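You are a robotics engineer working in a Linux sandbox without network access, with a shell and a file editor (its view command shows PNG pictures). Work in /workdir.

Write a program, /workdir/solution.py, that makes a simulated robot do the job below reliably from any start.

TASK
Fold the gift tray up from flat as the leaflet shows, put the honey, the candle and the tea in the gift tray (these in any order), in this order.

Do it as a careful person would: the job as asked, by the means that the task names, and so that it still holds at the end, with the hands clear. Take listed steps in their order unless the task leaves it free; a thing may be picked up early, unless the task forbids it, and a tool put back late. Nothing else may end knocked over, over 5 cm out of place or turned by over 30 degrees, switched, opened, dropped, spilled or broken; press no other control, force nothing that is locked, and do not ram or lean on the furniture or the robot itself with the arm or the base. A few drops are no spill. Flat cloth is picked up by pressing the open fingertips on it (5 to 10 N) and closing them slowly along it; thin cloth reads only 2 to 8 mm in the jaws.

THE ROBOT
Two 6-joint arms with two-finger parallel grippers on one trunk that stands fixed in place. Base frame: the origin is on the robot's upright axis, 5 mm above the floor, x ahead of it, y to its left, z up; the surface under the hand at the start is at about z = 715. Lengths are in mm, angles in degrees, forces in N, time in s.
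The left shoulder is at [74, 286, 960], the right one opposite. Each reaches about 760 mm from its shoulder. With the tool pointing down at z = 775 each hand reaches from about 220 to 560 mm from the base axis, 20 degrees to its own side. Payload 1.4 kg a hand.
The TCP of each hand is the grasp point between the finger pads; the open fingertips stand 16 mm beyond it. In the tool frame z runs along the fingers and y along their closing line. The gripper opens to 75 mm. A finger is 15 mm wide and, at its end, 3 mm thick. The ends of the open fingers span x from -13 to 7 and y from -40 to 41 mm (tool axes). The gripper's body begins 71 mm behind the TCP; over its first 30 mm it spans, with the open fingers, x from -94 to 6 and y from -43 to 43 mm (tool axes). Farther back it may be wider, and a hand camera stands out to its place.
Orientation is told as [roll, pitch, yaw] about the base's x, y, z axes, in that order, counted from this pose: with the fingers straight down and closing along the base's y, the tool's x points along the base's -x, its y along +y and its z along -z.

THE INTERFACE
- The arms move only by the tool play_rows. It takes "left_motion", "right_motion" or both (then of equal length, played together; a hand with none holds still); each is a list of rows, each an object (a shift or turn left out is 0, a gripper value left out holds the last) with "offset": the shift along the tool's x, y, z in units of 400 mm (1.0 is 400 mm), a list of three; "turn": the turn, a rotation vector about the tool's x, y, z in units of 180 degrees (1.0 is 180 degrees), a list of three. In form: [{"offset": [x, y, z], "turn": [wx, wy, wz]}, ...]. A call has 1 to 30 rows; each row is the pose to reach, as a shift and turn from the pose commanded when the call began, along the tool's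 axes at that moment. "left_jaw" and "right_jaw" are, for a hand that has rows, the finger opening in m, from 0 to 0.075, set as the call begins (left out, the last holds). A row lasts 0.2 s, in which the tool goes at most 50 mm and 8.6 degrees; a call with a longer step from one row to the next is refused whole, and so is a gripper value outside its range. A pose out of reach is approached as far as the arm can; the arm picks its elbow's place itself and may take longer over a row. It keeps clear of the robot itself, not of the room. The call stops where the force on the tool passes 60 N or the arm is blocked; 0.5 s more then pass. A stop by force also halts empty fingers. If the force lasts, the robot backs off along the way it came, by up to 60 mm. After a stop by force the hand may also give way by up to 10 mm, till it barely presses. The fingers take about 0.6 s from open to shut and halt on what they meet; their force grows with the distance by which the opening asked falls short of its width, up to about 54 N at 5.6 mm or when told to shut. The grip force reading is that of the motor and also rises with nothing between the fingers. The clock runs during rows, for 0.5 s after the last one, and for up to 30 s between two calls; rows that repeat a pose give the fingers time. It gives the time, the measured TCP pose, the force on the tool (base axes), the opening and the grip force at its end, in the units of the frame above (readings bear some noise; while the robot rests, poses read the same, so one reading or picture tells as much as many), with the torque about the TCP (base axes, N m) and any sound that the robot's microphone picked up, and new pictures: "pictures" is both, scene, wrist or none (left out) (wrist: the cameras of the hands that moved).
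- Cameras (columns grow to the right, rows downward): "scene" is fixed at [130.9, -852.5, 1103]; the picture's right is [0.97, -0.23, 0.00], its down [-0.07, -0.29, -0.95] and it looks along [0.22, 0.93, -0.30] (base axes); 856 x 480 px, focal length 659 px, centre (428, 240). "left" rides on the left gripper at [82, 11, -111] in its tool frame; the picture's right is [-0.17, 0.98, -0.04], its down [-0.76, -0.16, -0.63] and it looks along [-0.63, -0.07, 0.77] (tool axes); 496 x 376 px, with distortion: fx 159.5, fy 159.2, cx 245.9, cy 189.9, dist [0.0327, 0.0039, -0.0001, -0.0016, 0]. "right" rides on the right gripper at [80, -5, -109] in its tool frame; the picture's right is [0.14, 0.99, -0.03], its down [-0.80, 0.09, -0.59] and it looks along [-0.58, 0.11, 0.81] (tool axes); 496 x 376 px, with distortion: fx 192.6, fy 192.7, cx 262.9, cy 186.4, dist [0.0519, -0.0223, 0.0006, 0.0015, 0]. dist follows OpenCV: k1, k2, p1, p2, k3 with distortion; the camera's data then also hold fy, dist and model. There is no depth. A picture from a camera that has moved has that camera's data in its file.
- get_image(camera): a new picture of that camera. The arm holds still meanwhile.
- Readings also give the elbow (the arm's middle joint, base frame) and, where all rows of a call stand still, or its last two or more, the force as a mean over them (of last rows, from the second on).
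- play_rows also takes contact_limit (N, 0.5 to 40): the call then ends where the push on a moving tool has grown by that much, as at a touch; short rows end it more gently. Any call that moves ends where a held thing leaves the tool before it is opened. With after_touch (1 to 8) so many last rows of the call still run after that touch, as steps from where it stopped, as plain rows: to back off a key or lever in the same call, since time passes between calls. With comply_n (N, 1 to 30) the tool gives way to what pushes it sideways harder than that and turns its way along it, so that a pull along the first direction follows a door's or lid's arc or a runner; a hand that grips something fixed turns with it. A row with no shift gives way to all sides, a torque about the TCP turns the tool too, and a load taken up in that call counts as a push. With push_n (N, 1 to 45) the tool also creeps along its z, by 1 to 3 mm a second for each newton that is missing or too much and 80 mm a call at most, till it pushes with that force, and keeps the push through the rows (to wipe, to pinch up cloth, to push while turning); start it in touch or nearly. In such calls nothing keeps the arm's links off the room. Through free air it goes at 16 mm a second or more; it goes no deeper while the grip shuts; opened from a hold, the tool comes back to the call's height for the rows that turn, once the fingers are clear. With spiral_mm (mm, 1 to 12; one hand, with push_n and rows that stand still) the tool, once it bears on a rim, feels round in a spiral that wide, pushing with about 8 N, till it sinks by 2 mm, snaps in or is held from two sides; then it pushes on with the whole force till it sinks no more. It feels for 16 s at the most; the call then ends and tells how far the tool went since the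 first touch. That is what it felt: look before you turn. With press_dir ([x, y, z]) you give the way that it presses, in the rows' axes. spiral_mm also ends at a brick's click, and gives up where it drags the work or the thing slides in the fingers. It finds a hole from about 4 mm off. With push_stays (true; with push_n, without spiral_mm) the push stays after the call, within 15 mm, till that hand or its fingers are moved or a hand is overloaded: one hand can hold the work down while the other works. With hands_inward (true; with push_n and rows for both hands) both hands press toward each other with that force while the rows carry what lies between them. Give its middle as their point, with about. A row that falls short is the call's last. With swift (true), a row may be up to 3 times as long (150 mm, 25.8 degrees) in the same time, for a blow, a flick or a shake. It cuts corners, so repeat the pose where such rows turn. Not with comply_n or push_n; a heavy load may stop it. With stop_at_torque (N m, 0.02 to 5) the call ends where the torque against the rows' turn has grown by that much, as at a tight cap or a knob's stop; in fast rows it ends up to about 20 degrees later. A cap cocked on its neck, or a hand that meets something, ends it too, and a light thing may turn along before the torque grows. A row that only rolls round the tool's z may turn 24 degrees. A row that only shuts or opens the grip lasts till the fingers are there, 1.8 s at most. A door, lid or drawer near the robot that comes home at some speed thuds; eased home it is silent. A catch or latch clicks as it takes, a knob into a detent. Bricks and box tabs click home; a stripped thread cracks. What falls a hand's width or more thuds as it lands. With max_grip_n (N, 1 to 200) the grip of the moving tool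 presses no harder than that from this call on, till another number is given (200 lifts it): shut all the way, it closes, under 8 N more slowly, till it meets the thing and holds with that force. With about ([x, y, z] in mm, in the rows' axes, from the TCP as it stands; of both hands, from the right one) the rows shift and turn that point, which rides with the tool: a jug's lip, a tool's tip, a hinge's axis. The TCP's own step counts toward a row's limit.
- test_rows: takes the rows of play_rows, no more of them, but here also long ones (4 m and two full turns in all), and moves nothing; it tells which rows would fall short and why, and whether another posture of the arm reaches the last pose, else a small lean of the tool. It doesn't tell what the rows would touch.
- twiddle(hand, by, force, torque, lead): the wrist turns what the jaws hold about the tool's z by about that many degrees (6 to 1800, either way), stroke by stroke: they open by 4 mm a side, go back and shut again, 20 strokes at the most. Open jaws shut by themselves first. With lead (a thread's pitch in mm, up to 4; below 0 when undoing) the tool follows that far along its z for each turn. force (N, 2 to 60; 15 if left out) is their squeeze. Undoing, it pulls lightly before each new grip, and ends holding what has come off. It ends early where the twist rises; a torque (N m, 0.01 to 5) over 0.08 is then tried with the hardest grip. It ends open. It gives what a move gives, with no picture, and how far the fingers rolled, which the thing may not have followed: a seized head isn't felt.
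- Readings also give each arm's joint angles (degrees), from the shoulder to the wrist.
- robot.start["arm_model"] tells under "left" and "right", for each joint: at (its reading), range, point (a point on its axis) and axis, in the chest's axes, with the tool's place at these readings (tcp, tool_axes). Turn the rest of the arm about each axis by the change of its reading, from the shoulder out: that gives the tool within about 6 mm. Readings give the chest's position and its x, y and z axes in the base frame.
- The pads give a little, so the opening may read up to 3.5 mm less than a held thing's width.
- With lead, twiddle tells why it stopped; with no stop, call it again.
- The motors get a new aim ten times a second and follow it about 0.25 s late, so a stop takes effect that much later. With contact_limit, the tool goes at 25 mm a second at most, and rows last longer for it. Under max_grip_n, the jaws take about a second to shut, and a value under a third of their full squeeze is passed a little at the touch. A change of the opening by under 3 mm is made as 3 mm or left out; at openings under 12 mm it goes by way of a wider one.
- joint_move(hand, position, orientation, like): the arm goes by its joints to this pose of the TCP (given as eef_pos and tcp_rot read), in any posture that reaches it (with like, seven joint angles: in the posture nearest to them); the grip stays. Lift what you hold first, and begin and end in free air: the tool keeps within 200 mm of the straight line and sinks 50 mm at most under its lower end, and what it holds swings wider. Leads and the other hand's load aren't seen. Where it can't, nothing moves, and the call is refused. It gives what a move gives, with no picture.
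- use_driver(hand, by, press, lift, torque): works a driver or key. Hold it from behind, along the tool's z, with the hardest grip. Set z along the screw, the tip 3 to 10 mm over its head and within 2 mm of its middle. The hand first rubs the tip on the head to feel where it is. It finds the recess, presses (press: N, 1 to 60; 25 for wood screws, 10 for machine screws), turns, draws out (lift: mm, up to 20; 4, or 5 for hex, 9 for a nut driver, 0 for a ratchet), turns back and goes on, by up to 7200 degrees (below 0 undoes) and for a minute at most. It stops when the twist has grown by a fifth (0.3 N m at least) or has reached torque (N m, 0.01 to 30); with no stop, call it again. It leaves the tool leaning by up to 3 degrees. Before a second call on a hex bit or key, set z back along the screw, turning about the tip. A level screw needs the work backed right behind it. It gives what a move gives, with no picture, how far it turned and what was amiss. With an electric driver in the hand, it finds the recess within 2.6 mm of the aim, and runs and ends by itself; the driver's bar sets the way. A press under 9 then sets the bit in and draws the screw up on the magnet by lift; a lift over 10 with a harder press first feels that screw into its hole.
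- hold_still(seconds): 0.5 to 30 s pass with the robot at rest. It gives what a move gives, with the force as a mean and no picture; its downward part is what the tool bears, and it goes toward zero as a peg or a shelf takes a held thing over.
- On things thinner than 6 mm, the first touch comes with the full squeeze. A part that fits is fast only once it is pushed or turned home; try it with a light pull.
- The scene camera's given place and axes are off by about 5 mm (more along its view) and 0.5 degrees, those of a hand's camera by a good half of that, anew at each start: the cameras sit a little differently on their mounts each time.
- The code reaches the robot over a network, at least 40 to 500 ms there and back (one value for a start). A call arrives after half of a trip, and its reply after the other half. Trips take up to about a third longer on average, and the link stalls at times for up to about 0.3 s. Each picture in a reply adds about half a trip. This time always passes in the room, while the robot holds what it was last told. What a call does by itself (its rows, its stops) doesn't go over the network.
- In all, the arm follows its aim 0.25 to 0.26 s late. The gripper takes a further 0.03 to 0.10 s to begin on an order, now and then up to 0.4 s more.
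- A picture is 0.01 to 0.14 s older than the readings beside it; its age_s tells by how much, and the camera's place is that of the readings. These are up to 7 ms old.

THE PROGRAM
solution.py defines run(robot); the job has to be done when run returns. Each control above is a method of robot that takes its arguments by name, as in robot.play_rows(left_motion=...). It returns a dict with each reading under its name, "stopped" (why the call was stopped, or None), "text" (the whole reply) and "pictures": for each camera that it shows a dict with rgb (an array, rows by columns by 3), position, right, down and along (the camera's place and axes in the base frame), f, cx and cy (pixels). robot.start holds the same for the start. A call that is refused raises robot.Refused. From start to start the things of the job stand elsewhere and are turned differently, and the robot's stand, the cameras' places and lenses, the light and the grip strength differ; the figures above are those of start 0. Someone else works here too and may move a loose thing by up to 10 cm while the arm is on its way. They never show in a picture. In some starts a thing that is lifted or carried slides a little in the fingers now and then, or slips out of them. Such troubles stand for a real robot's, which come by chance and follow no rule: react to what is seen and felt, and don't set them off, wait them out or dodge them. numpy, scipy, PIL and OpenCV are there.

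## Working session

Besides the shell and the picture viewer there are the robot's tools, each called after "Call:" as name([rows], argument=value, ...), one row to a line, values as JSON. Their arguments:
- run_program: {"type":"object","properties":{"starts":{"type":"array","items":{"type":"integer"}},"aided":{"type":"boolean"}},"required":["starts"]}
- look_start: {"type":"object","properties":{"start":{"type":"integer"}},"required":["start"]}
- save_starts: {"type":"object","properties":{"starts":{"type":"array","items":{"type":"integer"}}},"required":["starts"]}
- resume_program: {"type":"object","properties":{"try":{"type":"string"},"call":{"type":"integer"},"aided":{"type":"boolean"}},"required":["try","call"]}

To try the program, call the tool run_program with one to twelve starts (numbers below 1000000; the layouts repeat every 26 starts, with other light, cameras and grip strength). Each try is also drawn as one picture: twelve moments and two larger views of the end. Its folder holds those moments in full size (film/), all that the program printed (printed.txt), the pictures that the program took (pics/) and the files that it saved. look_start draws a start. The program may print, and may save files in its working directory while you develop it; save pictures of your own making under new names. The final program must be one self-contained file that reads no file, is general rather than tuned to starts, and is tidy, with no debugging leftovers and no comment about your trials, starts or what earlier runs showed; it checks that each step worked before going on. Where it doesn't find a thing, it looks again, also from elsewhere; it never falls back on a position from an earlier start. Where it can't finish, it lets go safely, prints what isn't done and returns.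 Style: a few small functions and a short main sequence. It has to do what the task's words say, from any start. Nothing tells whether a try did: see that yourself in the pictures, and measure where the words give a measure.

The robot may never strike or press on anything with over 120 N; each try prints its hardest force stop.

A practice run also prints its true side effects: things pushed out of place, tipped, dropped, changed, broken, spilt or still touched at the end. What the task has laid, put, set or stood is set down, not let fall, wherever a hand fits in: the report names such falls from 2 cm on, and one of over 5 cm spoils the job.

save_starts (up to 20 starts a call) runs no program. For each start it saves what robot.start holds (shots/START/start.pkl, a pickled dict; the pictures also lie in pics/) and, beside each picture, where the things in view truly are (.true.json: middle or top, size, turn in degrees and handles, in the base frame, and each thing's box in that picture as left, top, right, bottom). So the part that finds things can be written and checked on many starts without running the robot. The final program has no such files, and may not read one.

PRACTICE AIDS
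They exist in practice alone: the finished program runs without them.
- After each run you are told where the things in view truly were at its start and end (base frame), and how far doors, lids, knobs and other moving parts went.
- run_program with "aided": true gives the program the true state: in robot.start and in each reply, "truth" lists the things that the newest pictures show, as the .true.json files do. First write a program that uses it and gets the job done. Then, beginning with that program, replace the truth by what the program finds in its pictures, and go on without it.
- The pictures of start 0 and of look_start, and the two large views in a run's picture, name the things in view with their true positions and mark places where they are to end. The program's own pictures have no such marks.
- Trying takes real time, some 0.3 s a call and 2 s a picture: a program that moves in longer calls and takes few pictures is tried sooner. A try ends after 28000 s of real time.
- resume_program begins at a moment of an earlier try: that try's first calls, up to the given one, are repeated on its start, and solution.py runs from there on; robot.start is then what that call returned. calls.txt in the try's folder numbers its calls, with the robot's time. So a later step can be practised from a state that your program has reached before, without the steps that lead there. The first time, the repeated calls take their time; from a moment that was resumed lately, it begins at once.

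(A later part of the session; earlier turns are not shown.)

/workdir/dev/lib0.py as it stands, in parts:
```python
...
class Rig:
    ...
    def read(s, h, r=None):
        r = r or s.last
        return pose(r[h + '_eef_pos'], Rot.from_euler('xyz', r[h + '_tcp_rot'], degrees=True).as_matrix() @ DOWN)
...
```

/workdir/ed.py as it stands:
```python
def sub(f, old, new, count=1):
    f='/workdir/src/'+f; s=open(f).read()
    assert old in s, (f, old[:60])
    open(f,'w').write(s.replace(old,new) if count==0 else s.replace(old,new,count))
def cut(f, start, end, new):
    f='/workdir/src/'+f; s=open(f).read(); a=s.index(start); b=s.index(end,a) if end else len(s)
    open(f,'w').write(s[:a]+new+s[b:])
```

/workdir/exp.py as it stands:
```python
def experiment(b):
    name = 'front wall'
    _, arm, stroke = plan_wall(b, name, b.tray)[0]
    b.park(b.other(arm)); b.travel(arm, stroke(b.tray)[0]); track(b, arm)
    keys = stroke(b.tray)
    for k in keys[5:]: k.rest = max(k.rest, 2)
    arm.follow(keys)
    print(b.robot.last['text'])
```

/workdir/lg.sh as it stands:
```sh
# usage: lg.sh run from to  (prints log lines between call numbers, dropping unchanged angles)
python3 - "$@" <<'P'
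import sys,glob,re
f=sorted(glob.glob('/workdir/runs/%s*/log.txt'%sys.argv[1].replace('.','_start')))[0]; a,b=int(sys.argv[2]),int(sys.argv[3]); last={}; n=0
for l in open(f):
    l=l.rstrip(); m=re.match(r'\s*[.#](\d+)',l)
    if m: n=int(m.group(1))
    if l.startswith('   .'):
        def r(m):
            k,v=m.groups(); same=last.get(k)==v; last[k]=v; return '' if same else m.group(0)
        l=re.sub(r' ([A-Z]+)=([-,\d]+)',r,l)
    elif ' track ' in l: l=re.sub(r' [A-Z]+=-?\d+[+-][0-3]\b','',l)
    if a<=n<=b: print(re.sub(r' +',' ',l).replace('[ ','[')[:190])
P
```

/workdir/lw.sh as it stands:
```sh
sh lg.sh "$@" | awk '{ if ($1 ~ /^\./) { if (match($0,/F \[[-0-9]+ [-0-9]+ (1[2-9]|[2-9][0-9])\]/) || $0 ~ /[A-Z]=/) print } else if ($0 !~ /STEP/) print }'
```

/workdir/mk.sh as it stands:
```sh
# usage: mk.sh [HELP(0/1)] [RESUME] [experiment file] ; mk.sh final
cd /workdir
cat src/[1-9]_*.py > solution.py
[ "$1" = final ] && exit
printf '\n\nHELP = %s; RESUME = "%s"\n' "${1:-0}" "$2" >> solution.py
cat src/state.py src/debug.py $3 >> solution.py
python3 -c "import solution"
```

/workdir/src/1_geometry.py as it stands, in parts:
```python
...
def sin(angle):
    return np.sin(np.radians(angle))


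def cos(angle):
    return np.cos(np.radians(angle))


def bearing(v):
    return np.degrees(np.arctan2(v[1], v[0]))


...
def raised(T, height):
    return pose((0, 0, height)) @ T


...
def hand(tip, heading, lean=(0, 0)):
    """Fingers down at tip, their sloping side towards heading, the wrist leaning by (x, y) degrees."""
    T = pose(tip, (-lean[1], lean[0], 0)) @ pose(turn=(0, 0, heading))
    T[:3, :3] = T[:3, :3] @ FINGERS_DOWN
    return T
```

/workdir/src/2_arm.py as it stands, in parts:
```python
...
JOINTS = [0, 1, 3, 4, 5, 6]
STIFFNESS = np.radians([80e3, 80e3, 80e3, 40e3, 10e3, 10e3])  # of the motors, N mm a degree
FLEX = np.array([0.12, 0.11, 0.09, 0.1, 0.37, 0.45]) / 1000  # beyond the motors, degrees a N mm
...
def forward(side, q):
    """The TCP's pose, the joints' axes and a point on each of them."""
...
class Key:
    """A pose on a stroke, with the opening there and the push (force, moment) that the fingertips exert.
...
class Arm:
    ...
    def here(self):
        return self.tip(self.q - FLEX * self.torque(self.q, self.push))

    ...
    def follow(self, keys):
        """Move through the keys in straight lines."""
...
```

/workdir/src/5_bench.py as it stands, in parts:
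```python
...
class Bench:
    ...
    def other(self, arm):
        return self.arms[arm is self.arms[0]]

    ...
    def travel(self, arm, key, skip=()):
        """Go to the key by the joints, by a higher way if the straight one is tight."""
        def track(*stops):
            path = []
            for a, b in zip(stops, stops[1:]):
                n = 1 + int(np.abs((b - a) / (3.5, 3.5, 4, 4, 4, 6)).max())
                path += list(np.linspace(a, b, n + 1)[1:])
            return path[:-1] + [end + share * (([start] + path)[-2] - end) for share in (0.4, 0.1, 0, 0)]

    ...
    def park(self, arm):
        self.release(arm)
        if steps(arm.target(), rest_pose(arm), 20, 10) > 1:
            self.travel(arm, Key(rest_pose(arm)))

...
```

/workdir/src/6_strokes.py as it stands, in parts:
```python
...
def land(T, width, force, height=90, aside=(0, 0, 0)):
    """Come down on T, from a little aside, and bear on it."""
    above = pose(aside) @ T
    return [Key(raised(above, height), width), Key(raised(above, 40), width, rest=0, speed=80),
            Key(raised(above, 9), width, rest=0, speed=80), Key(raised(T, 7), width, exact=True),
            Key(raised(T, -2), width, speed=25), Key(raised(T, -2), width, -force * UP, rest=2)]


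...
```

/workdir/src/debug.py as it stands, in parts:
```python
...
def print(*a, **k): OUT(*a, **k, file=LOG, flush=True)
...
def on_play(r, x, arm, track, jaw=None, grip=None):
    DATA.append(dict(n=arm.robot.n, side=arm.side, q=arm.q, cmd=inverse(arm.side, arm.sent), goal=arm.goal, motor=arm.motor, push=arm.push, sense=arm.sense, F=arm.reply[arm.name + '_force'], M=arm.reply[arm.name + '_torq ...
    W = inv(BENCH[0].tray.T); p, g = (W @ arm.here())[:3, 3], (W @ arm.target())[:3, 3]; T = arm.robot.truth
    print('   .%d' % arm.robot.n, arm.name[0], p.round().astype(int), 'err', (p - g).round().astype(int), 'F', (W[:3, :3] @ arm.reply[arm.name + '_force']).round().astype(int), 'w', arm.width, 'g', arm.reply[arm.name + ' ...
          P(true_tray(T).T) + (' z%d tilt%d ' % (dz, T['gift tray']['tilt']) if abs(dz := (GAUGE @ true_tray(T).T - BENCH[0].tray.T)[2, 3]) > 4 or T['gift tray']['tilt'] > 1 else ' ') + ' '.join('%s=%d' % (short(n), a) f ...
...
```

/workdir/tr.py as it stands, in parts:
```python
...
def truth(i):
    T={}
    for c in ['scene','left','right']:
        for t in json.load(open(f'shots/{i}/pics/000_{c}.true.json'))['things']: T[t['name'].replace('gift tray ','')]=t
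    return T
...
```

```bash
cd /workdir && cat > d4.py <<'E'
import sys,pickle,glob,numpy as np
exec(open('src/1_geometry.py').read()+open('src/2_arm.py').read())
np.set_printoptions(precision=1,suppress=True,linewidth=220)
D=pickle.load(open(glob.glob('runs/%s*/data.pkl'%sys.argv[1].replace('.','_start'))[0],'rb'))
a,b=(int(sys.argv[2]),int(sys.argv[3])) if len(sys.argv)>2 else (0,9999)
for d in D:
    if not d['push'].any() or not a<=d['n']<=b: continue
    T,axes,points=forward(d['side'],d['q'])
    tau=-(np.cross(axes,T[:3,3]-points)@d['F']+axes@np.array(d['M'])*1000)
    print(d['n'],'dq',d['cmd']-d['q'],'tau/K-dq',tau/STIFFNESS-(d['cmd']-d['q']),'q-motor',d['q']-d['motor'],'sense',d['sense'].round().astype(int))
E
python3 d4.py 043; sh lw.sh 043 0 99 | cut -c1-150; tail -22 runs/043_start1/log.txt | cut -c1-200
```

```text
48 dq [-0.2 13.   4.7 -4.1 -0.3  0.9] tau/K-dq [ 0.2 -1.5  0.9  2.3  0.2 -0.4] q-motor [-0.1 -1.1  0.6 -0.1 -0.   0. ] sense [-1  1  1 -1  1  1]
49 dq [-0.8 10.9  5.2 -4.7 -6.8 -1.2] tau/K-dq [ 0.1 -0.5 -0.4  2.7  1.4 -0.1] q-motor [ 0.4 -0.8  0.1  0.4 -0.1  0.5] sense [-1  0  1 -1 -1 -1]
50 dq [-0.1 11.   5.4 -5.2 -6.7  0.1] tau/K-dq [ 0.2 -0.6 -0.9  2.5 -0.3 -0.2] q-motor [ 0.3 -0.4 -0.7  1.2 -0.1  0.1] sense [ 0  0  0 -1 -1  0]
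51 dq [-1.6  9.8  4.7 -4.8 -2.3 -1.2] tau/K-dq [ 0.2 -0.2 -0.2  3.2  0.7 -0.3] q-motor [ 0.3 -1.   0.6  0.6  0.9 -0.7] sense [-1 -1  1 -1  0 -1]
52 dq [-1.2  9.3  4.9 -4.9 -2.3 -1.9] tau/K-dq [ 0.   0.6 -0.1  3.5  1.2 -0.6] q-motor [-0.1 -0.6  0.4  2.1  4.6 -1.2] sense [-1 -1  1  1 -1 -1]
53 dq [-1.4 11.6  5.2 -7.   0.5 -2.8] tau/K-dq [ 0.3 -0.7 -0.6  3.8  0.5 -0. ] q-motor [ 0.   0.3 -1.5  4.1  6.2 -1.5] sense [-1  1 -1  1 -1 -1]
54 dq [-0.  11.4  5.  -7.2  4.7 -2.3] tau/K-dq [-0.  -0.9 -0.5  4.2  0.8  0.3] q-motor [-1.3  0.5 -1.5  4.   6.  -3.1] sense [-1  1 -1  1 -1 -1]
55 dq [ 0.6 11.1  4.1 -6.9  8.8 -3. ] tau/K-dq [ 0.  -1.2  0.   3.6  0.4  0.8] q-motor [-2.   0.7 -0.8  3.2  5.6 -3.4] sense [-1  1 -1  1 -1 -1]
56 dq [  0.2   9.2   3.8 -15.5  13.1  -4.2] tau/K-dq [ 0.  -0.2 -0.4 10.8  1.1  0.5] q-motor [-1.6  2.5 -0.7 11.2  4.8 -3.1] sense [-1  1 -1  1 -1 -1]
57 dq [  0.4   1.8   0.4 -13.9   4.2  -2.2] tau/K-dq [-0.2  1.4  0.3 11.  -0.9 -0.5] q-motor [ 0.   0.8  0.6 11.7  4.2  0.3] sense [ 1 -1 -1  0 -1  1]
58 dq [  0.2   2.4   1.7 -11.7   2.4  -1.2] tau/K-dq [-0.2  1.7 -0.2  9.5 -1.2 -0.7] q-motor [0.2 0.4 1.  9.2 3.3 0.4] sense [ 1 -1  1 -1  1  1]
59 dq [  0.3   5.3   0.5 -10.7   0.2   0.4] tau/K-dq [-0.1 -1.3 -0.1  6.5 -0.8  0.3] q-motor [0.1 0.6 0.6 8.5 0.7 0.2] sense [ 1  1 -1 -1  1  1]
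#41 track (331,6,-36) d[1.3 2.8 1.1] 2.3 tilt0
 .48 r [-88 35 5] err [0 0 6] F [0 4 37] w 74.5 g 0.1 (331,5,-36)
 .49 r [-88 35 5] err [-4 0 6] F [-2 3 33] w 67.5 g 0.1 (327,7,-36)
 .50 r [-88 35 5] err [-3 0 6] F [0 1 34] w 66.1 g 9.9 (327,7,-36)
 .51 r [-84 32 6] err [1 -3 5] F [-5 3 30] w 65.5 g 16.0 (330,2,-36) FW=1
 .52 r [-68 25 8] err [17 -10 2] F [-4 4 31] w 63.6 g 14.2 (340,-14,-36) FW=6
 .53 r [-63 23 12] err [20 -12 1] F [-4 1 36] w 62.4 g 16.5 (343,-18,-36) FW=13
 .54 r [-52 22 12] err [30 -13 -2] F [0 2 34] w 36.4 g 0.0 (342,-18,-36) FW=2
 .55 r [-47 20 10] err [32 -15 -8] F [2 2 33] w 12.9 g 0.0 (338,-17,-36)
 .56 r [-59 -17 15] err [17 -52 -7] F [1 5 32] w 12.3 g 0.0 (305,-42,-36)
 .57 r [-78 -16 31] err [1 -51 6] F [1 -1 13] w 74.2 g 0.1 (304,-50,-37)
 .58 r [-80 -12 17] err [5 -47 3] F [0 0 15] w 74.5 g 0.2 (307,-46,-38)
 .59 r [-84 -9 4] err [4 -44 3] F [1 -6 18] w 74.8 g 0.1 (310,-40,-37)
time: 127.5
left_eef_pos: [297.5, 346.8, 940.2]
left_tcp_rot: [0.8, 0.5, 2.5]
left_force: [3.4, 0.3, 0.9]
left_mean force: [3.17, 0.24, 0.68]
left_torque: [0.0, -0.02, 0.03]
left_gripper_width: 0.0
left_gripper_force: 42.9
left_joint angles: [-9.3, 4.1, 0.0, 109.6, 66.7, 90.9, -6.8]
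left_elbow: [98.0, 306.2, 1223.0]
right_eef_pos: [292.0, 74.6, 833.1]
right_tcp_rot: [-0.1, 3.3, 56.3]
right_force: [-1.2, -0.3, -2.1]
right_mean force: [0.13, 0.45, -1.28]
right_torque: [0.03, -0.05, 0.0]
right_gripper_width: 75.0
right_gripper_force: 0.1
right_joint angles: [58.0, 59.4, 0.0, 49.7, 74.1, 90.0, 1.8]
right_elbow: [191.1, -89.8, 1094.1]
right joints allow a turn about the tool's z of: [120.0, -120.0]
chest position: [0.2, 0.1, 960.0]
chest axes: [[1.0, 0.0, 0.0], [0.0, 1.0, 0.0], [0.0, 0.0, 1.0]]
END calls 61 time 127.5 cpu 0
left_eef_pos: [297.5, 346.8, 940.2]
left_tcp_rot: [0.8, 0.5, 2.5]
left_force: [3.4, 0.3, 0.9]
left_mean force: [3.17, 0.24, 0.68]
left_torque: [0.0, -0.02, 0.03]
left_gripper_width: 0.0
left_gripper_force: 42.9
left_joint angles: [-9.3, 4.1, 0.0, 109.6, 66.7, 90.9, -6.8]
left_elbow: [98.0, 306.2, 1223.0]
right_eef_pos: [292.0, 74.6, 833.1]
right_tcp_rot: [-0.1, 3.3, 56.3]
right_force: [-1.2, -0.3, -2.1]
right_mean force: [0.13, 0.45, -1.28]
right_torque: [0.03, -0.05, 0.0]
right_gripper_width: 75.0
right_gripper_force: 0.1
right_joint angles: [58.0, 59.4, 0.0, 49.7, 74.1, 90.0, 1.8]
right_elbow: [191.1, -89.8, 1094.1]
right joints allow a turn about the tool's z of: [120.0, -120.0]
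chest position: [0.2, 0.1, 960.0]
chest axes: [[1.0, 0.0, 0.0], [0.0, 1.0, 0.0], [0.0, 0.0, 1.0]]
END calls 61 time 127.5 cpu 0
```

```bash
cd /workdir && python3 - <<'E'
from ed import *
sub('2_arm.py', "[80e3, 80e3, 80e3, 40e3, 10e3, 10e3]", "[80e3, 80e3, 80e3, 10e3, 10e3, 10e3]")
sub('debug.py', "F=arm.reply[arm.name + '_force'],", "F=arm.reply.get(arm.name + '_mean force', arm.reply[arm.name + '_force']),")
E
sed -i '/b.robot.last/d' exp.py; sh mk.sh 1 042_start1/s39 exp.py
```

```text
(no output)
```

Call:
resume_program(try="042_start1", call=39, aided=true)

```text
start 1: the program ran to its end; ended at 126 s after 21 calls; force stops 0; side effects: none; picture: runs/044_start1/film.png
truly, at the start (base frame, mm): gift tray middle [331.0, 6.0, 728.0], turned -126.0 degrees; honey middle [536.0, 274.0, 757.0], turned 123.0 degrees; gift tray inside top [334.0, 3.0, 729.0], turned -126.0 degrees; candle middle [203.0, -351.0, 762.0], turned 82.0 degrees; tea middle [441.0, -353.0, 762.0], turned 138.0 degrees; gift tray right back ear middle [328.0, -153.0, 728.0], turned to 0.0 degrees (shut 90.0, open 0.0); gift tray front wall middle [256.0, 61.0, 728.0], turned to 0.0 degrees (shut 90.0, open 0.0); gift tray right front ear middle [180.0, -44.0, 728.0], turned to 0.0 degrees (shut 90.0, open 0.0); gift tray right outer wall middle [254.0, -99.0, 728.0], turned to 0.0 degrees (shut 90.0, open 0.0); gift tray left front ear middle [333.0, 164.0, 728.0], turned to 0.0 degrees (shut 90.0, open 0.0); gift tray left outer wall middle [408.0, 110.0, 728.0], turned to 0.0 degrees (shut 90.0, open 0.0); gift tray back wall middle [406.0, -50.0, 728.0], turned to 0.0 degrees (shut 90.0, open 0.0); gift tray right wall top middle [236.0, -123.0,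 728.0], turned to 0.0 degrees (shut 90.0, open 0.0); gift tray right inner wall middle [219.0, -147.0, 728.0], turned to 0.0 degrees (shut 90.0, open 0.0); gift tray left wall top middle [425.0, 134.0, 728.0], turned to 0.0 degrees (shut 90.0, open 0.0); gift tray left back ear middle [481.0, 56.0, 728.0], turned to 0.0 degrees (shut 90.0, open 0.0)
truly, at the end (base frame, mm): gift tray middle [350.0, 7.0, 728.0], turned -125.0 degrees; honey middle [536.0, 274.0, 757.0], turned 123.0 degrees; gift tray inside top [353.0, 4.0, 729.0], turned -125.0 degrees; candle middle [203.0, -351.0, 762.0], turned 82.0 degrees; tea middle [441.0, -353.0, 762.0], turned 138.0 degrees; gift tray front wall middle [274.0, 60.0, 728.0], turned to 0.0 degrees (shut 90.0, open 0.0); gift tray left front ear middle [350.0, 165.0, 728.0], turned to 0.0 degrees (shut 90.0, open 0.0); gift tray left outer wall middle [425.0, 113.0, 728.0], turned to 0.0 degrees (shut 90.0, open 0.0); gift tray right front ear middle [200.0, -46.0, 728.0], turned to 0.1 degrees (shut 90.0, open 0.0); gift tray left wall top middle [443.0, 137.0, 728.0], turned to -0.0 degrees (shut 90.0, open 0.0); gift tray right outer wall middle [275.0, -100.0, 728.0], turned to 0.1 degrees (shut 90.0, open 0.0); gift tray left inner wall middle [460.0, 161.0, 728.0], turned to -0.0 degrees (shut 90.0, open 0.0); gift tray back wall middle [426.0, -47.0, 728.0], turned to 0.0 degrees (shut 90.0, open 0.0); gift tray right wall top middle [258.0, -124.0, 728.0], turned to -0.0 degrees (shut 90.0, open 0.0); gift tray left back ear middle [500.0, 59.0, 728.0], turned to 0.0 degrees (shut 90.0, open 0.0); gift tray right inner wall middle [241.0, -148.0, 728.0], turned to -0.0 degrees (shut 90.0, open 0.0)
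truly, parts that move: gift tray right back ear turns from 90 (shut) to 0 (open) degrees: 0 at the start, 0 to 0 on the way, 0 at the end; gift tray front wall turns from 90 (shut) to 0 (open) degrees: 0 at the start, 0 to 7.4 on the way, 0 at the end; gift tray right front ear turns from 90 (shut) to 0 (open) degrees: 0 at the start, 0 to 0.1 on the way, 0.1 at the end; gift tray right outer wall turns from 90 (shut) to 0 (open) degrees: 0 at the start, 0 to 0.1 on the way, 0.1 at the end; gift tray left front ear turns from 90 (shut) to 0 (open) degrees: 0 at the start, 0 to 0 on the way, 0 at the end; gift tray left outer wall turns from 90 (shut) to 0 (open) degrees: 0 at the start, 0 to 0 on the way, 0 at the end; gift tray back wall turns from 90 (shut) to 0 (open) degrees: 0 at the start, 0 to 0 on the way, 0 at the end; gift tray right wall top turns from 90 (shut) to 0 (open) degrees: 0 at the start, 0 to 0 on the way, -0 at the end
END calls 60 time 125.6 cpu 0
```

```bash
cd /workdir && python3 d4.py 044; sh lw.sh 044 0 99 | cut -c1-150
```

```text
47 dq [  0.2  12.4   5.1 -12.9   0.    0.6] tau/K-dq [ 0.  -1.  -1.  -5.7  1.3 -0.1] q-motor [ 0.2 -0.8  0.1 -0.3 -0.3  0.2] sense [ 1  1  1 -1  1  1]
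48 dq [ -0.9  10.9   4.5 -12.6  -6.6  -1.2] tau/K-dq [ 0.3  0.1  0.4  2.   1.1 -0.1] q-motor [ 0.5 -1.2  0.7 -0.8 -0.3  0.6] sense [-1  0  1 -1 -1 -1]
49 dq [ -0.2  11.3   4.3 -12.6  -6.6  -0.2] tau/K-dq [-0.1 -0.9 -0.5 -5.4  0.2 -0.8] q-motor [ 0.4 -1.1  0.5 -0.6 -0.3  0.4] sense [ 0  0  0 -1 -1  0]
50 dq [ -1.9   9.6   4.4 -11.8  -1.7  -2.3] tau/K-dq [ 0.4 -0.1 -0.5 -0.7  0.4  0. ] q-motor [ 0.5 -1.2  0.8 -1.3  0.2  0.5] sense [-1 -1  1 -1  0 -1]
51 dq [-1.4  9.6  4.5 -9.4 -1.6 -2.7] tau/K-dq [ 0.1  0.2 -0.2 -0.2  0.9 -0. ] q-motor [ 0.  -1.3  0.8 -2.3  3.9 -0.3] sense [-1 -1  1  1 -1 -1]
52 dq [ -0.1  11.2   5.3 -10.5   1.1  -1.9] tau/K-dq [-0.3 -0.3 -1.  -4.5  2.2 -0.4] q-motor [-1.3  0.3 -1.7 -1.6  5.6 -2.3] sense [-1  1 -1  1 -1 -1]
53 dq [  0.3  11.5   4.3 -10.3   5.8  -3. ] tau/K-dq [-0.1 -1.  -0.4 -5.9  1.4  0.2] q-motor [-1.7 -0.  -0.8 -3.1  5.  -2.3] sense [-1  1 -1  1 -1 -1]
54 dq [  0.2  11.1   4.5 -12.   10.   -4.7] tau/K-dq [-0.1 -0.8 -0.8 -5.9  1.4  0.9] q-motor [-1.6  0.3 -1.2 -3.1  4.4 -1.6] sense [-1  1 -1  1 -1 -1]
55 dq [  0.2  11.2   3.7 -13.8  14.9  -6.1] tau/K-dq [-0.2 -0.9 -0.1 -5.2  1.2  0.9] q-motor [-1.6  0.1 -0.7 -3.7  3.1 -1.1] sense [-1  1 -1  1 -1 -1]
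56 dq [ 0.4  4.9 -1.  -3.6  6.9 -1.7] tau/K-dq [ 0.2 -0.1  3.5  2.1 -1.5 -0. ] q-motor [ 0.  -2.6  2.  -4.1  1.5 -0.2] sense [ 1 -1 -1  0 -1  1]
57 dq [ 0.1  3.9  1.8 -2.7  2.2 -0.2] tau/K-dq [ 0.1  0.9  0.8  3.5 -1.7 -0.2] q-motor [ 0.3 -1.5  0.8 -3.7  3.5 -0.5] sense [ 1 -1  1 -1  1  1]
58 dq [ 0.6  5.9  1.7 -2.9 -1.1  2.1] tau/K-dq [ 0.3 -1.3 -0.2 -6.5  0.5 -0.6] q-motor [-0.2 -0.4 -0.6 -2.4  2.  -1.4] sense [ 1  1 -1  0  1  1]
#41 track (331,6,-36) d[1.4 2.8 1.3] 2.2 tilt0
 .47 r [-91 38 5] err [-3 3 6] F [1 -4 40] w 74.2 g 0.1 (331,6,-36)
 .48 r [-89 39 5] err [-5 4 6] F [-2 2 36] w 67.5 g 0.6 (327,8,-36)
 .49 r [-90 39 5] err [-5 4 6] F [-2 -4 37] w 66.6 g 12.9 (327,9,-36)
 .50 r [-90 40 6] err [-4 5 5] F [-5 -1 32] w 66.6 g 12.5 (328,8,-36) FW=2
 .51 r [-72 46 10] err [12 11 4] F [-3 0 32] w 65.0 g 12.2 (346,3,-36) FW=7
 .52 r [-53 50 9] err [31 15 -1] F [0 0 36] w 26.0 g 0.0 (352,5,-35)
 .53 r [-49 51 9] err [33 16 -6] F [1 -3 36] w 11.8 g 0.1 (351,7,-35)
 .54 r [-49 51 10] err [30 16 -8] F [1 -4 36] w 11.5 g 0.0 (351,7,-35)
 .55 r [-50 50 12] err [25 15 -9] F [0 -3 35] w 10.9 g 0.0 (351,7,-35)
 .56 r [-73 49 31] err [6 14 6] F [2 3 14] w 74.2 g 0.0 (351,7,-35)
 .57 r [-76 51 17] err [9 16 3] F [1 3 14] w 74.5 g 0.1 (351,7,-35)
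 .58 r [-80 51 4] err [8 16 3] F [3 -3 18] w 74.8 g 0.2 (350,7,-35)
END calls 60 time 125.6 cpu 0
```

```bash
cd /workdir && cat > exp.py <<'E'
def experiment(b):
    arm = b.arms[1]; b.park(b.other(arm))
    for force in (30, 15):
      for ang in (0, 180, 90, 270):
        az = bearing((b.tray.T - arm.foot)[:3, 3])
        T = hand(b.tray.T[:3, 3] + (0, 0, 6), az)
        keys = land(T, 0, force, 50)
        b.travel(arm, keys[0]); track(b, arm); arm.follow(keys)
        p0 = np.array(b.robot.truth['gift tray']['centre']); out = []
        for f in np.arange(1, 14):
            f = f * force / 30
            arm.follow([Key(keys[-1].T, 0, (f * cos(az + ang), f * sin(az + ang), -force), rest=3)])
            d = norm(np.array(b.robot.truth['gift tray']['centre']) - p0); out.append('%.1f:%d' % (f, d))
            if d > 12: break
        print('RES', force, ang, *out)
        arm.follow([Key(arm.here()), Key(raised(arm.here(), 100))]); track(b, arm)
E
sh mk.sh 1 042_start1/s39 exp.py
```

```text
(no output)
```

Call:
resume_program(try="042_start1", call=39, aided=true)

```text
start 1: the program ran to its end; ended at 148 s after 36 calls; force stops 0; side effects: none; picture: runs/045_start1/film.png
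truly, at the start (base frame, mm): gift tray middle [331.0, 6.0, 728.0], turned -126.0 degrees; honey middle [536.0, 274.0, 757.0], turned 123.0 degrees; gift tray inside top [334.0, 3.0, 729.0], turned -126.0 degrees; candle middle [203.0, -351.0, 762.0], turned 82.0 degrees; tea middle [441.0, -353.0, 762.0], turned 138.0 degrees; gift tray right back ear middle [328.0, -153.0, 728.0], turned to 0.0 degrees (shut 90.0, open 0.0); gift tray front wall middle [256.0, 61.0, 728.0], turned to 0.0 degrees (shut 90.0, open 0.0); gift tray right front ear middle [180.0, -44.0, 728.0], turned to 0.0 degrees (shut 90.0, open 0.0); gift tray right outer wall middle [254.0, -99.0, 728.0], turned to 0.0 degrees (shut 90.0, open 0.0); gift tray left front ear middle [333.0, 164.0, 728.0], turned to 0.0 degrees (shut 90.0, open 0.0); gift tray left outer wall middle [408.0, 110.0, 728.0], turned to 0.0 degrees (shut 90.0, open 0.0); gift tray back wall middle [406.0, -50.0, 728.0], turned to 0.0 degrees (shut 90.0, open 0.0); gift tray right wall top middle [236.0, -123.0, 728.0], turned to 0.0 degrees (shut 90.0, open 0.0); gift tray right inner wall middle [219.0, -147.0, 728.0], turned to 0.0 degrees (shut 90.0, open 0.0); gift tray left wall top middle [425.0, 134.0, 728.0], turned to 0.0 degrees (shut 90.0, open 0.0); gift tray left back ear middle [481.0, 56.0, 728.0], turned to 0.0 degrees (shut 90.0, open 0.0)
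truly, at the end (base frame, mm): gift tray middle [325.0, 1.0, 728.0], turned -127.0 degrees; honey middle [536.0, 274.0, 757.0], turned 123.0 degrees; gift tray inside top [328.0, -1.0, 729.0], turned -127.0 degrees; candle middle [203.0, -351.0, 762.0], turned 82.0 degrees; tea middle [441.0, -353.0, 762.0], turned 138.0 degrees; gift tray back wall middle [400.0, -54.0, 728.0], turned to 0.1 degrees (shut 90.0, open 0.0); gift tray left outer wall middle [402.0, 105.0, 728.0], turned to 0.0 degrees (shut 90.0, open 0.0); gift tray front wall middle [250.0, 57.0, 728.0], turned to 0.1 degrees (shut 90.0, open 0.0); gift tray left back ear middle [476.0, 50.0, 728.0], turned to 0.0 degrees (shut 90.0, open 0.0); gift tray left wall top middle [420.0, 129.0, 728.0], turned to -0.0 degrees (shut 90.0, open 0.0); gift tray left front ear middle [328.0, 160.0, 728.0], turned to 0.0 degrees (shut 90.0, open 0.0); gift tray left inner wall middle [438.0, 153.0, 728.0], turned to -0.0 degrees (shut 90.0, open 0.0); gift tray right outer wall middle [247.0, -103.0, 728.0], turned to 0.0 degrees (shut 90.0, open 0.0); gift tray right back ear middle [322.0, -158.0, 728.0], turned to 0.1 degrees (shut 90.0, open 0.0); gift tray right front ear middle [174.0, -48.0, 728.0], turned to 0.0 degrees (shut 90.0, open 0.0); gift tray right wall top middle [230.0, -127.0, 728.0], turned to -0.0 degrees (shut 90.0, open 0.0)
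truly, parts that move: gift tray right back ear turns from 90 (shut) to 0 (open) degrees: 0 at the start, 0 to 0.1 on the way, 0.1 at the end; gift tray front wall turns from 90 (shut) to 0 (open) degrees: 0 at the start, 0 to 0.1 on the way, 0.1 at the end; gift tray right front ear turns from 90 (shut) to 0 (open) degrees: 0 at the start, 0 to 0 on the way, 0 at the end; gift tray right outer wall turns from 90 (shut) to 0 (open) degrees: 0 at the start, 0 to 0 on the way, 0 at the end; gift tray left front ear turns from 90 (shut) to 0 (open) degrees: 0 at the start, 0 to 0 on the way, 0 at the end; gift tray left outer wall turns from 90 (shut) to 0 (open) degrees: 0 at the start, 0 to 0.1 on the way, 0 at the end; gift tray back wall turns from 90 (shut) to 0 (open) degrees: 0 at the start, 0 to 0.1 on the way, 0.1 at the end; gift tray right wall top turns from 90 (shut) to 0 (open) degrees: 0 at the start, 0 to 0 on the way, -0 at the end
END calls 75 time 147.7 cpu 1
```

```bash
cd /workdir && grep -E "RES|Error" runs/045*/log.txt
```

```text
RES 30 0 1.0:0 2.0:0 3.0:0 4.0:9 5.0:57
RES 30 180 1.0:0 2.0:0 3.0:0 4.0:0 5.0:0 6.0:0 7.0:2 8.0:39
```

```bash
cd /workdir && tail -5 runs/045*/log.txt | cut -c1-200; grep -n "PLAN" runs/042_start2/log.txt | grep -E "nudge|end_" | cut -c1-150; sh lg.sh 042.2 405 500 | cut -c1-140
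```

```text
  File "solution.py", line 262, in play
    raise Setback(self.reply["stopped"] or "the %s arm fell short of a pose" % self.name)
<run_path>.Setback: the right arm fell short of a pose

END calls 75 time 147.7 cpu 1
328:#294 t622 PLAN 1.0 r hold_stroke [] + 1.0 l nudge_stroke ['left outer', 0, 90, 0, 5]
358:#322 t671 PLAN 0.3 r hold_stroke [] + 0.9 l end_stroke ['left outer', 90, -20, 28]
401:#362 t739 PLAN 1.0 l hold_stroke [] + 1.0 r nudge_stroke ['right outer', 0, -90, 0, 5]
432:#391 t789 PLAN 0.8 l hold_stroke [] + 0.8 r end_stroke ['right outer', -90, 0, 28]
475:#431 t856 PLAN 0.8 l hold_stroke [] + 0.9 r end_stroke ['right outer', -90, 0, 28]
506:#460 t903 PLAN 0.8 l hold_stroke [] + 1.0 r end_stroke ['right outer', -90, 0, 28]
538:#490 t952 PLAN 1.0 l hold_stroke [] + 1.0 r nudge_stroke ['right outer', 0, -90, 0, 5]
570:#520 t1005 PLAN 0.8 l hold_stroke [] + 1.0 r end_stroke ['right outer', -90, 0, 28]
613:#561 t1074 PLAN 0.8 l hold_stroke [] + 1.0 r end_stroke ['right outer', -90, 0, 28]
645:#591 t1123 PLAN 0.8 l hold_stroke [] + 1.0 r end_stroke ['right outer', -90, 0, 28]
#405 track (374,-9,0) d[0.3 -1.2 0.6] 1.0 tilt0 LT=85+4
 .406 r [-1 -222 84] err [0 -1 -2] F [2 -1 -1] w 0.0 g 41.7 (374,-9,0) FW=88
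 .407 r [-3 -222 44] err [-2 -1 -2] F [0 0 2] w 0.0 g 41.9 (374,-9,0)
 .408 r [-3 -222 4] err [-3 -1 -2] F [-1 1 2] w 0.0 g 41.6 (374,-9,0)
 .409 r [-1 -221 5] err [-1 0 -1] F [-3 0 1] w 0.0 g 41.3 (374,-9,0)
 .410 r [-4 -197 3] err [-4 0 -3] F [2 -2 -1] w 0.0 g 41.3 (374,-9,0)
 .411 r [-4 -190 18] err [-4 0 -3] F [1 -1 -3] w 0.0 g 41.6 (374,-9,0) RO=4 RT=38 RI=1
 .412 r [-3 -172 40] err [-3 -3 -4] F [-1 -1 -2] w 0.0 g 41.6 (374,-9,0) RO=11 RT=49 RI=4
 .413 r [-3 -149 57] err [-3 -7 -6] F [1 -3 -3] w 0.0 g 42.4 (374,-9,0) RBE=76 RO=24 RT=63 RI=7
 .414 r [-4 -118 63] err [-4 -13 -6] F [-3 -4 1] w 0.0 g 41.9 (374,-9,0) FW=87 RBE=79 RO=40 RT=80 RI=9
 .415 r [-4 -93 64] err [-4 -10 -3] F [-4 -4 0] w 0.0 g 42.3 (374,-9,0) RFE=84 RBE=81 RO=47 RT=94
 .416 r [-3 -99 59] err [-3 -3 2] F [0 -1 3] w 64.9 g 0.6 (374,-9,0) RFE=83 RBE=76 RO=16 RT=97 RI=8
 .417 r [-4 -99 42] err [-3 -4 2] F [-1 0 4] w 64.9 g 0.0 (374,-9,0) RT=117
 .418 r [-4 -91 27] err [-4 -3 4] F [-3 -3 3] w 44.9 g 0.1 (374,-9,0) RFE=92 RBE=92 RO=8 RT=137
 .419 r [-4 -99 19] err [-3 -7 2] F [0 0 4] w 29.9 g 0.9 (374,-9,0) RFE=94 RBE=94 RO=3 RT=146
 .420 r [-4 -94 18] err [-4 1 -1] F [-3 -2 1] w 38.9 g 0.1 (374,-9,0) RFE=96 RBE=96 RO=7 RT=144 RI=7
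 .421 r [-3 -105 20] err [-3 -9 1] F [2 1 0] w 15.4 g 17.3 (374,-9,0) RFE=89 RBE=89 RT=145
 .422 r [-2 -106 21] err [-2 -8 3] F [4 2 2] w 14.5 g 23.0 (374,-9,0) FW=86 RFE=88 RBE=88 RT=148 RI=4
 .423 r [-2 -106 22] err [-2 -6 5] F [4 3 3] w 14.0 g 21.5 (374,-9,0) RO=-1 RT=149 RI=3
 .424 r [-3 -103 21] err [-3 -2 6] F [-2 -2 4] w 12.9 g 22.4 (374,-9,0) RFE=89 RBE=89
 .425 r [-4 -102 23] err [-4 2 6] F [-2 -2 5] w 9.2 g 22.0 (374,-9,0) RT=148 RI=4
 .426 r [-4 -101 26] err [-4 5 7] F [-3 -2 4] w 6.2 g 25.8 (374,-9,0) RT=147
 .427 r [-1 -88 27] err [-1 19 8] F [1 5 3] w 39.8 g 0.0 (374,-9,0) RFE=87 RBE=87 RT=143 RI=6
 .428 r [0 -98 21] err [0 5 6] F [1 2 0] w 34.7 g 0.0 (374,-9,0) FW=87 RFE=89 RBE=89 RT=147
 .429 r [-1 -101 90] err [-1 1 -1] F [1 0 -1] w 34.7 g 0.0 (374,-9,0) BW=87 RFE=83 RBE=76 RO=12 RI=1
 .430 r [-4 -81 128] err [-4 2 -2] F [1 -2 -2] w 0.0 g 41.8 (374,-9,0)
#431 track (374,-9,0) d[0.6 1.1 0.4] 1.1 tilt0 LT=85+4 RO=12+15 RT=147-98 RI=1+26
#431 BAD
#431 t856 STEP right outer
#431 t856 PLAN 0.8 l hold_stroke [] + 0.9 r end_stroke ['right outer', -90, 0, 28]
 .432 r [-1 -213 82] err [-1 0 -4] F [3 -1 -1] w 0.0 g 42.2 (374,-9,0) BW=88 RT=88
#433 track (374,-9,0) d[3.6 -2.9 -0.3] 0.1 tilt0 BW=88+4 RT=88+55
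 .434 r [-1 -214 84] err [-1 0 -2] F [-3 1 0] w 0.0 g 42.2 (374,-9,0)
 .435 r [-3 -214 45] err [-3 -1 -1] F [0 1 2] w 0.0 g 42.0 (374,-9,0)
 .436 r [-3 -214 4] err [-3 -1 -1] F [0 0 2] w 0.0 g 42.4 (374,-9,0)
 .437 r [-3 -213 4] err [-2 0 -1] F [-3 1 1] w 0.0 g 42.3 (374,-9,0)
 .438 r [0 -213 5] err [0 0 -1] F [-3 1 1] w 0.0 g 42.5 (374,-9,0)
 .439 r [-2 -188 4] err [-2 1 -2] F [3 -1 -2] w 0.0 g 42.6 (374,-9,0)
 .440 r [2 -187 23] err [2 2 2] F [-1 -1 -2] w 0.0 g 42.3 (374,-9,0)
 .441 r [1 -170 45] err [1 0 0] F [-1 0 -2] w 0.0 g 41.7 (374,-9,0)
 .442 r [1 -140 64] err [1 1 1] F [-1 -1 -2] w 0.0 g 42.6 (374,-9,0) RO=13 RT=89
 .443 r [1 -104 69] err [1 1 0] F [-2 -1 0] w 0.0 g 42.6 (374,-9,0) RT=88
 .444 r [1 -82 67] err [1 1 0] F [-4 -1 0] w 0.0 g 42.3 (374,-9,0)
 .445 r [-3 -94 55] err [-3 1 -2] F [0 0 2] w 64.9 g 0.0 (374,-9,0)
 .446 r [-3 -96 41] err [-3 -1 1] F [-1 0 4] w 64.6 g 0.0 (374,-9,0) RT=101
 .447 r [-2 -87 24] err [-2 1 0] F [-3 -2 1] w 44.6 g 0.0 (374,-9,0) RBE=78 RO=7 RT=88
 .448 r [-1 -92 15] err [-1 0 -1] F [0 1 1] w 27.6 g 0.2 (374,-9,0) RBE=83
 .449 r [0 -93 19] err [0 2 0] F [-4 -2 2] w 38.6 g 0.1 (374,-9,0) RBE=80
 .450 r [1 -97 19] err [1 0 0] F [3 3 0] w 18.9 g 0.2 (374,-9,0) FW=88 RBE=89
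 .451 r [2 -98 19] err [2 -1 2] F [3 1 0] w 4.4 g 22.0 (374,-9,0) RFE=85 RBE=88
 .452 r [2 -97 19] err [2 2 2] F [4 4 0] w 2.3 g 27.9 (374,-9,0) RFE=87 RBE=89
 .453 r [0 -96 19] err [0 6 4] F [-3 -4 3] w 3.2 g 29.4 (374,-9,0) RFE=83 RBE=91
 .454 r [0 -98 20] err [0 6 3] F [-3 -5 1] w 5.1 g 29.3 (374,-9,0) RBE=89
 .455 r [0 -102 20] err [0 3 1] F [-3 -6 2] w 6.9 g 28.2 (374,-9,0) RFE=82 RBE=86
 .456 r [0 -108 18] err [0 -1 -1] F [3 3 -2] w 39.8 g 0.0 (374,-9,0) RBE=76
 .457 r [-1 -105 13] err [-1 -2 -2] F [3 2 -1] w 35.0 g 0.0 (374,-9,0)
 .458 r [0 -104 92] err [0 -1 1] F [0 0 -2] w 35.0 g 0.1 (374,-9,0)
 .459 r [-2 -83 130] err [-2 0 0] F [0 0 -2] w 0.0 g 42.1 (374,-9,0)
#460 track (374,-9,0) d[0.6 1.2 1.2] 1.0 tilt0 RT=88-18 RI=1+107
#460 t903 STEP right outer
#460 t903 PLAN 0.8 l hold_stroke [] + 1.0 r end_stroke ['right outer', -90, 0, 28]
 .461 r [-1 -214 86] err [-1 0 -1] F [2 0 -1] w 0.0 g 42.0 (374,-9,0)
#462 track (374,-9,0) d[3.4 -4.2 1. ] 0.3 tilt0 BW=88+5 RT=88-20 RI=1+105
 .463 r [0 -214 86] err [0 0 -1] F [3 1 -1] w 0.0 g 42.3 (374,-9,0)
 .464 r [-2 -214 45] err [-2 0 -1] F [0 1 0] w 0.0 g 42.2 (374,-9,0)
 .465 r [-3 -214 4] err [-3 0 -1] F [1 0 2] w 0.0 g 42.1 (374,-9,0)
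 .466 r [-2 -214 4] err [-2 0 -2] F [-3 2 1] w 0.0 g 42.6 (374,-9,0)
 .467 r [-1 -214 4] err [-1 0 -1] F [0 1 -1] w 0.0 g 42.4 (374,-9,0)
 .468 r [1 -213 4] err [1 0 -2] F [0 1 -1] w 0.0 g 42.1 (374,-9,0)
 .469 r [-5 -188 3] err [-5 1 -3] F [1 -1 -1] w 0.0 g 42.1 (374,-9,0)
 .470 r [0 -187 21] err [0 2 0] F [-1 -1 -2] w 0.0 g 42.1 (374,-9,0)
 .471 r [-1 -169 44] err [-1 0 -1] F [0 0 -1] w 0.0 g 41.8 (374,-9,0)
 .472 r [-3 -139 64] err [-3 2 0] F [0 0 -2] w 0.0 g 42.3 (374,-9,0) RO=13
 .473 r [-2 -103 69] err [-2 2 0] F [-3 -1 0] w 0.0 g 42.7 (374,-9,0)
 .474 r [-2 -80 66] err [-2 3 -1] F [-3 -1 0] w 0.0 g 42.6 (374,-9,0)
 .475 r [-3 -95 56] err [-3 1 -1] F [0 0 1] w 64.9 g 0.1 (374,-9,0)
 .476 r [-3 -95 40] err [-3 0 0] F [0 0 3] w 64.9 g 0.1 (374,-9,0) RT=101
 .477 r [-2 -86 23] err [-2 1 -1] F [-3 -3 0] w 44.6 g 0.0 (374,-9,0) RBE=78 RO=7 RT=88
 .478 r [-4 -92 15] err [-4 0 -2] F [0 0 1] w 29.2 g 0.4 (374,-9,0) RBE=81
 .479 r [-3 -93 18] err [-3 2 -1] F [-2 -2 1] w 39.3 g 0.0 (374,-9,0) RBE=78
 .480 r [-1 -96 19] err [-1 0 -1] F [2 2 0] w 19.3 g 0.0 (374,-9,0) RFE=87 RBE=87
 .481 r [-1 -98 18] err [-1 0 1] F [3 1 0] w 4.6 g 24.0 (374,-9,0) RFE=88 RBE=88
 .482 r [-1 -96 18] err [-1 3 1] F [3 3 0] w 2.5 g 28.1 (374,-9,0) RFE=89 RBE=89
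 .483 r [-4 -95 17] err [-4 6 2] F [-3 -3 2] w 3.7 g 28.3 (374,-9,0) RFE=90 RBE=90
 .484 r [-4 -98 18] err [-4 6 1] F [-2 -5 2] w 5.1 g 28.8 (374,-9,0) RFE=88 RBE=88
 .485 r [-4 -102 19] err [-4 4 0] F [-3 -5 2] w 6.9 g 28.6 (374,-9,0) RFE=85 RBE=85
 .486 r [0 -107 18] err [0 0 -1] F [3 2 -1] w 40.0 g 0.0 (374,-9,0) RFE=83 RBE=76
 .487 r [-2 -104 12] err [-2 -1 -4] F [4 2 -1] w 35.0 g 0.2 (374,-9,0) RT=86
 .488 r [-1 -103 90] err [-1 0 -1] F [0 0 -1] w 35.0 g 0.1 (374,-9,0)
 .489 r [-2 -82 129] err [-2 1 -1] F [0 -1 -1] w 0.0 g 42.1 (374,-9,0)
#490 track (374,-9,0) d[1. 0.5 2.4] 1.1 tilt0 BW=88+4 RT=86-22 RI=1+111
#490 t952 STEP right outer
#490 t952 PLAN 1.0 l hold_stroke [] + 1.0 r nudge_stroke ['right outer', 0, -90, 0, 5]
 .491 r [-92 -342 196] err [-2 1 -1] F [3 0 1] w 0.0 g 42.5 (374,-9,0)
 .492 l [6 61 4] err [6 -2 2] F [0 0 -3] w 0.0 g 42.4 (374,-9,0)
 .493 l [4 63 95] err [3 -1 3] F [0 -1 -1] w 0.0 g 42.3 (374,-9,0)
 .494 l [-2 63 91] err [-2 1 -2] F [-3 2 0] w 0.0 g 42.5 (374,-9,0)
#495 track (374,-9,0) d[-0.6 -0.1 1.8] 1.2 tilt0 RO=7+5 RT=86-22 RI=1+111
 .496 l [-1 63 90] err [-1 1 -3] F [3 -2 -1] w 0.0 g 42.5 (374,-9,0)
 .497 l [-2 63 8] err [-2 1 -2] F [0 0 1] w 0.0 g 42.7 (374,-9,0)
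 .498 l [-3 63 7] err [-2 1 -3] F [2 -2 0] w 0.0 g 42.9 (374,-9,0)
 .499 l [-3 64 8] err [-2 2 -2] F [0 0 -1] w 0.0 g 42.1 (374,-9,0)
 .500 l [1 61 11] err [1 -1 1] F [2 0 -1] w 0.0 g 43.2 (374,-9,0)
```

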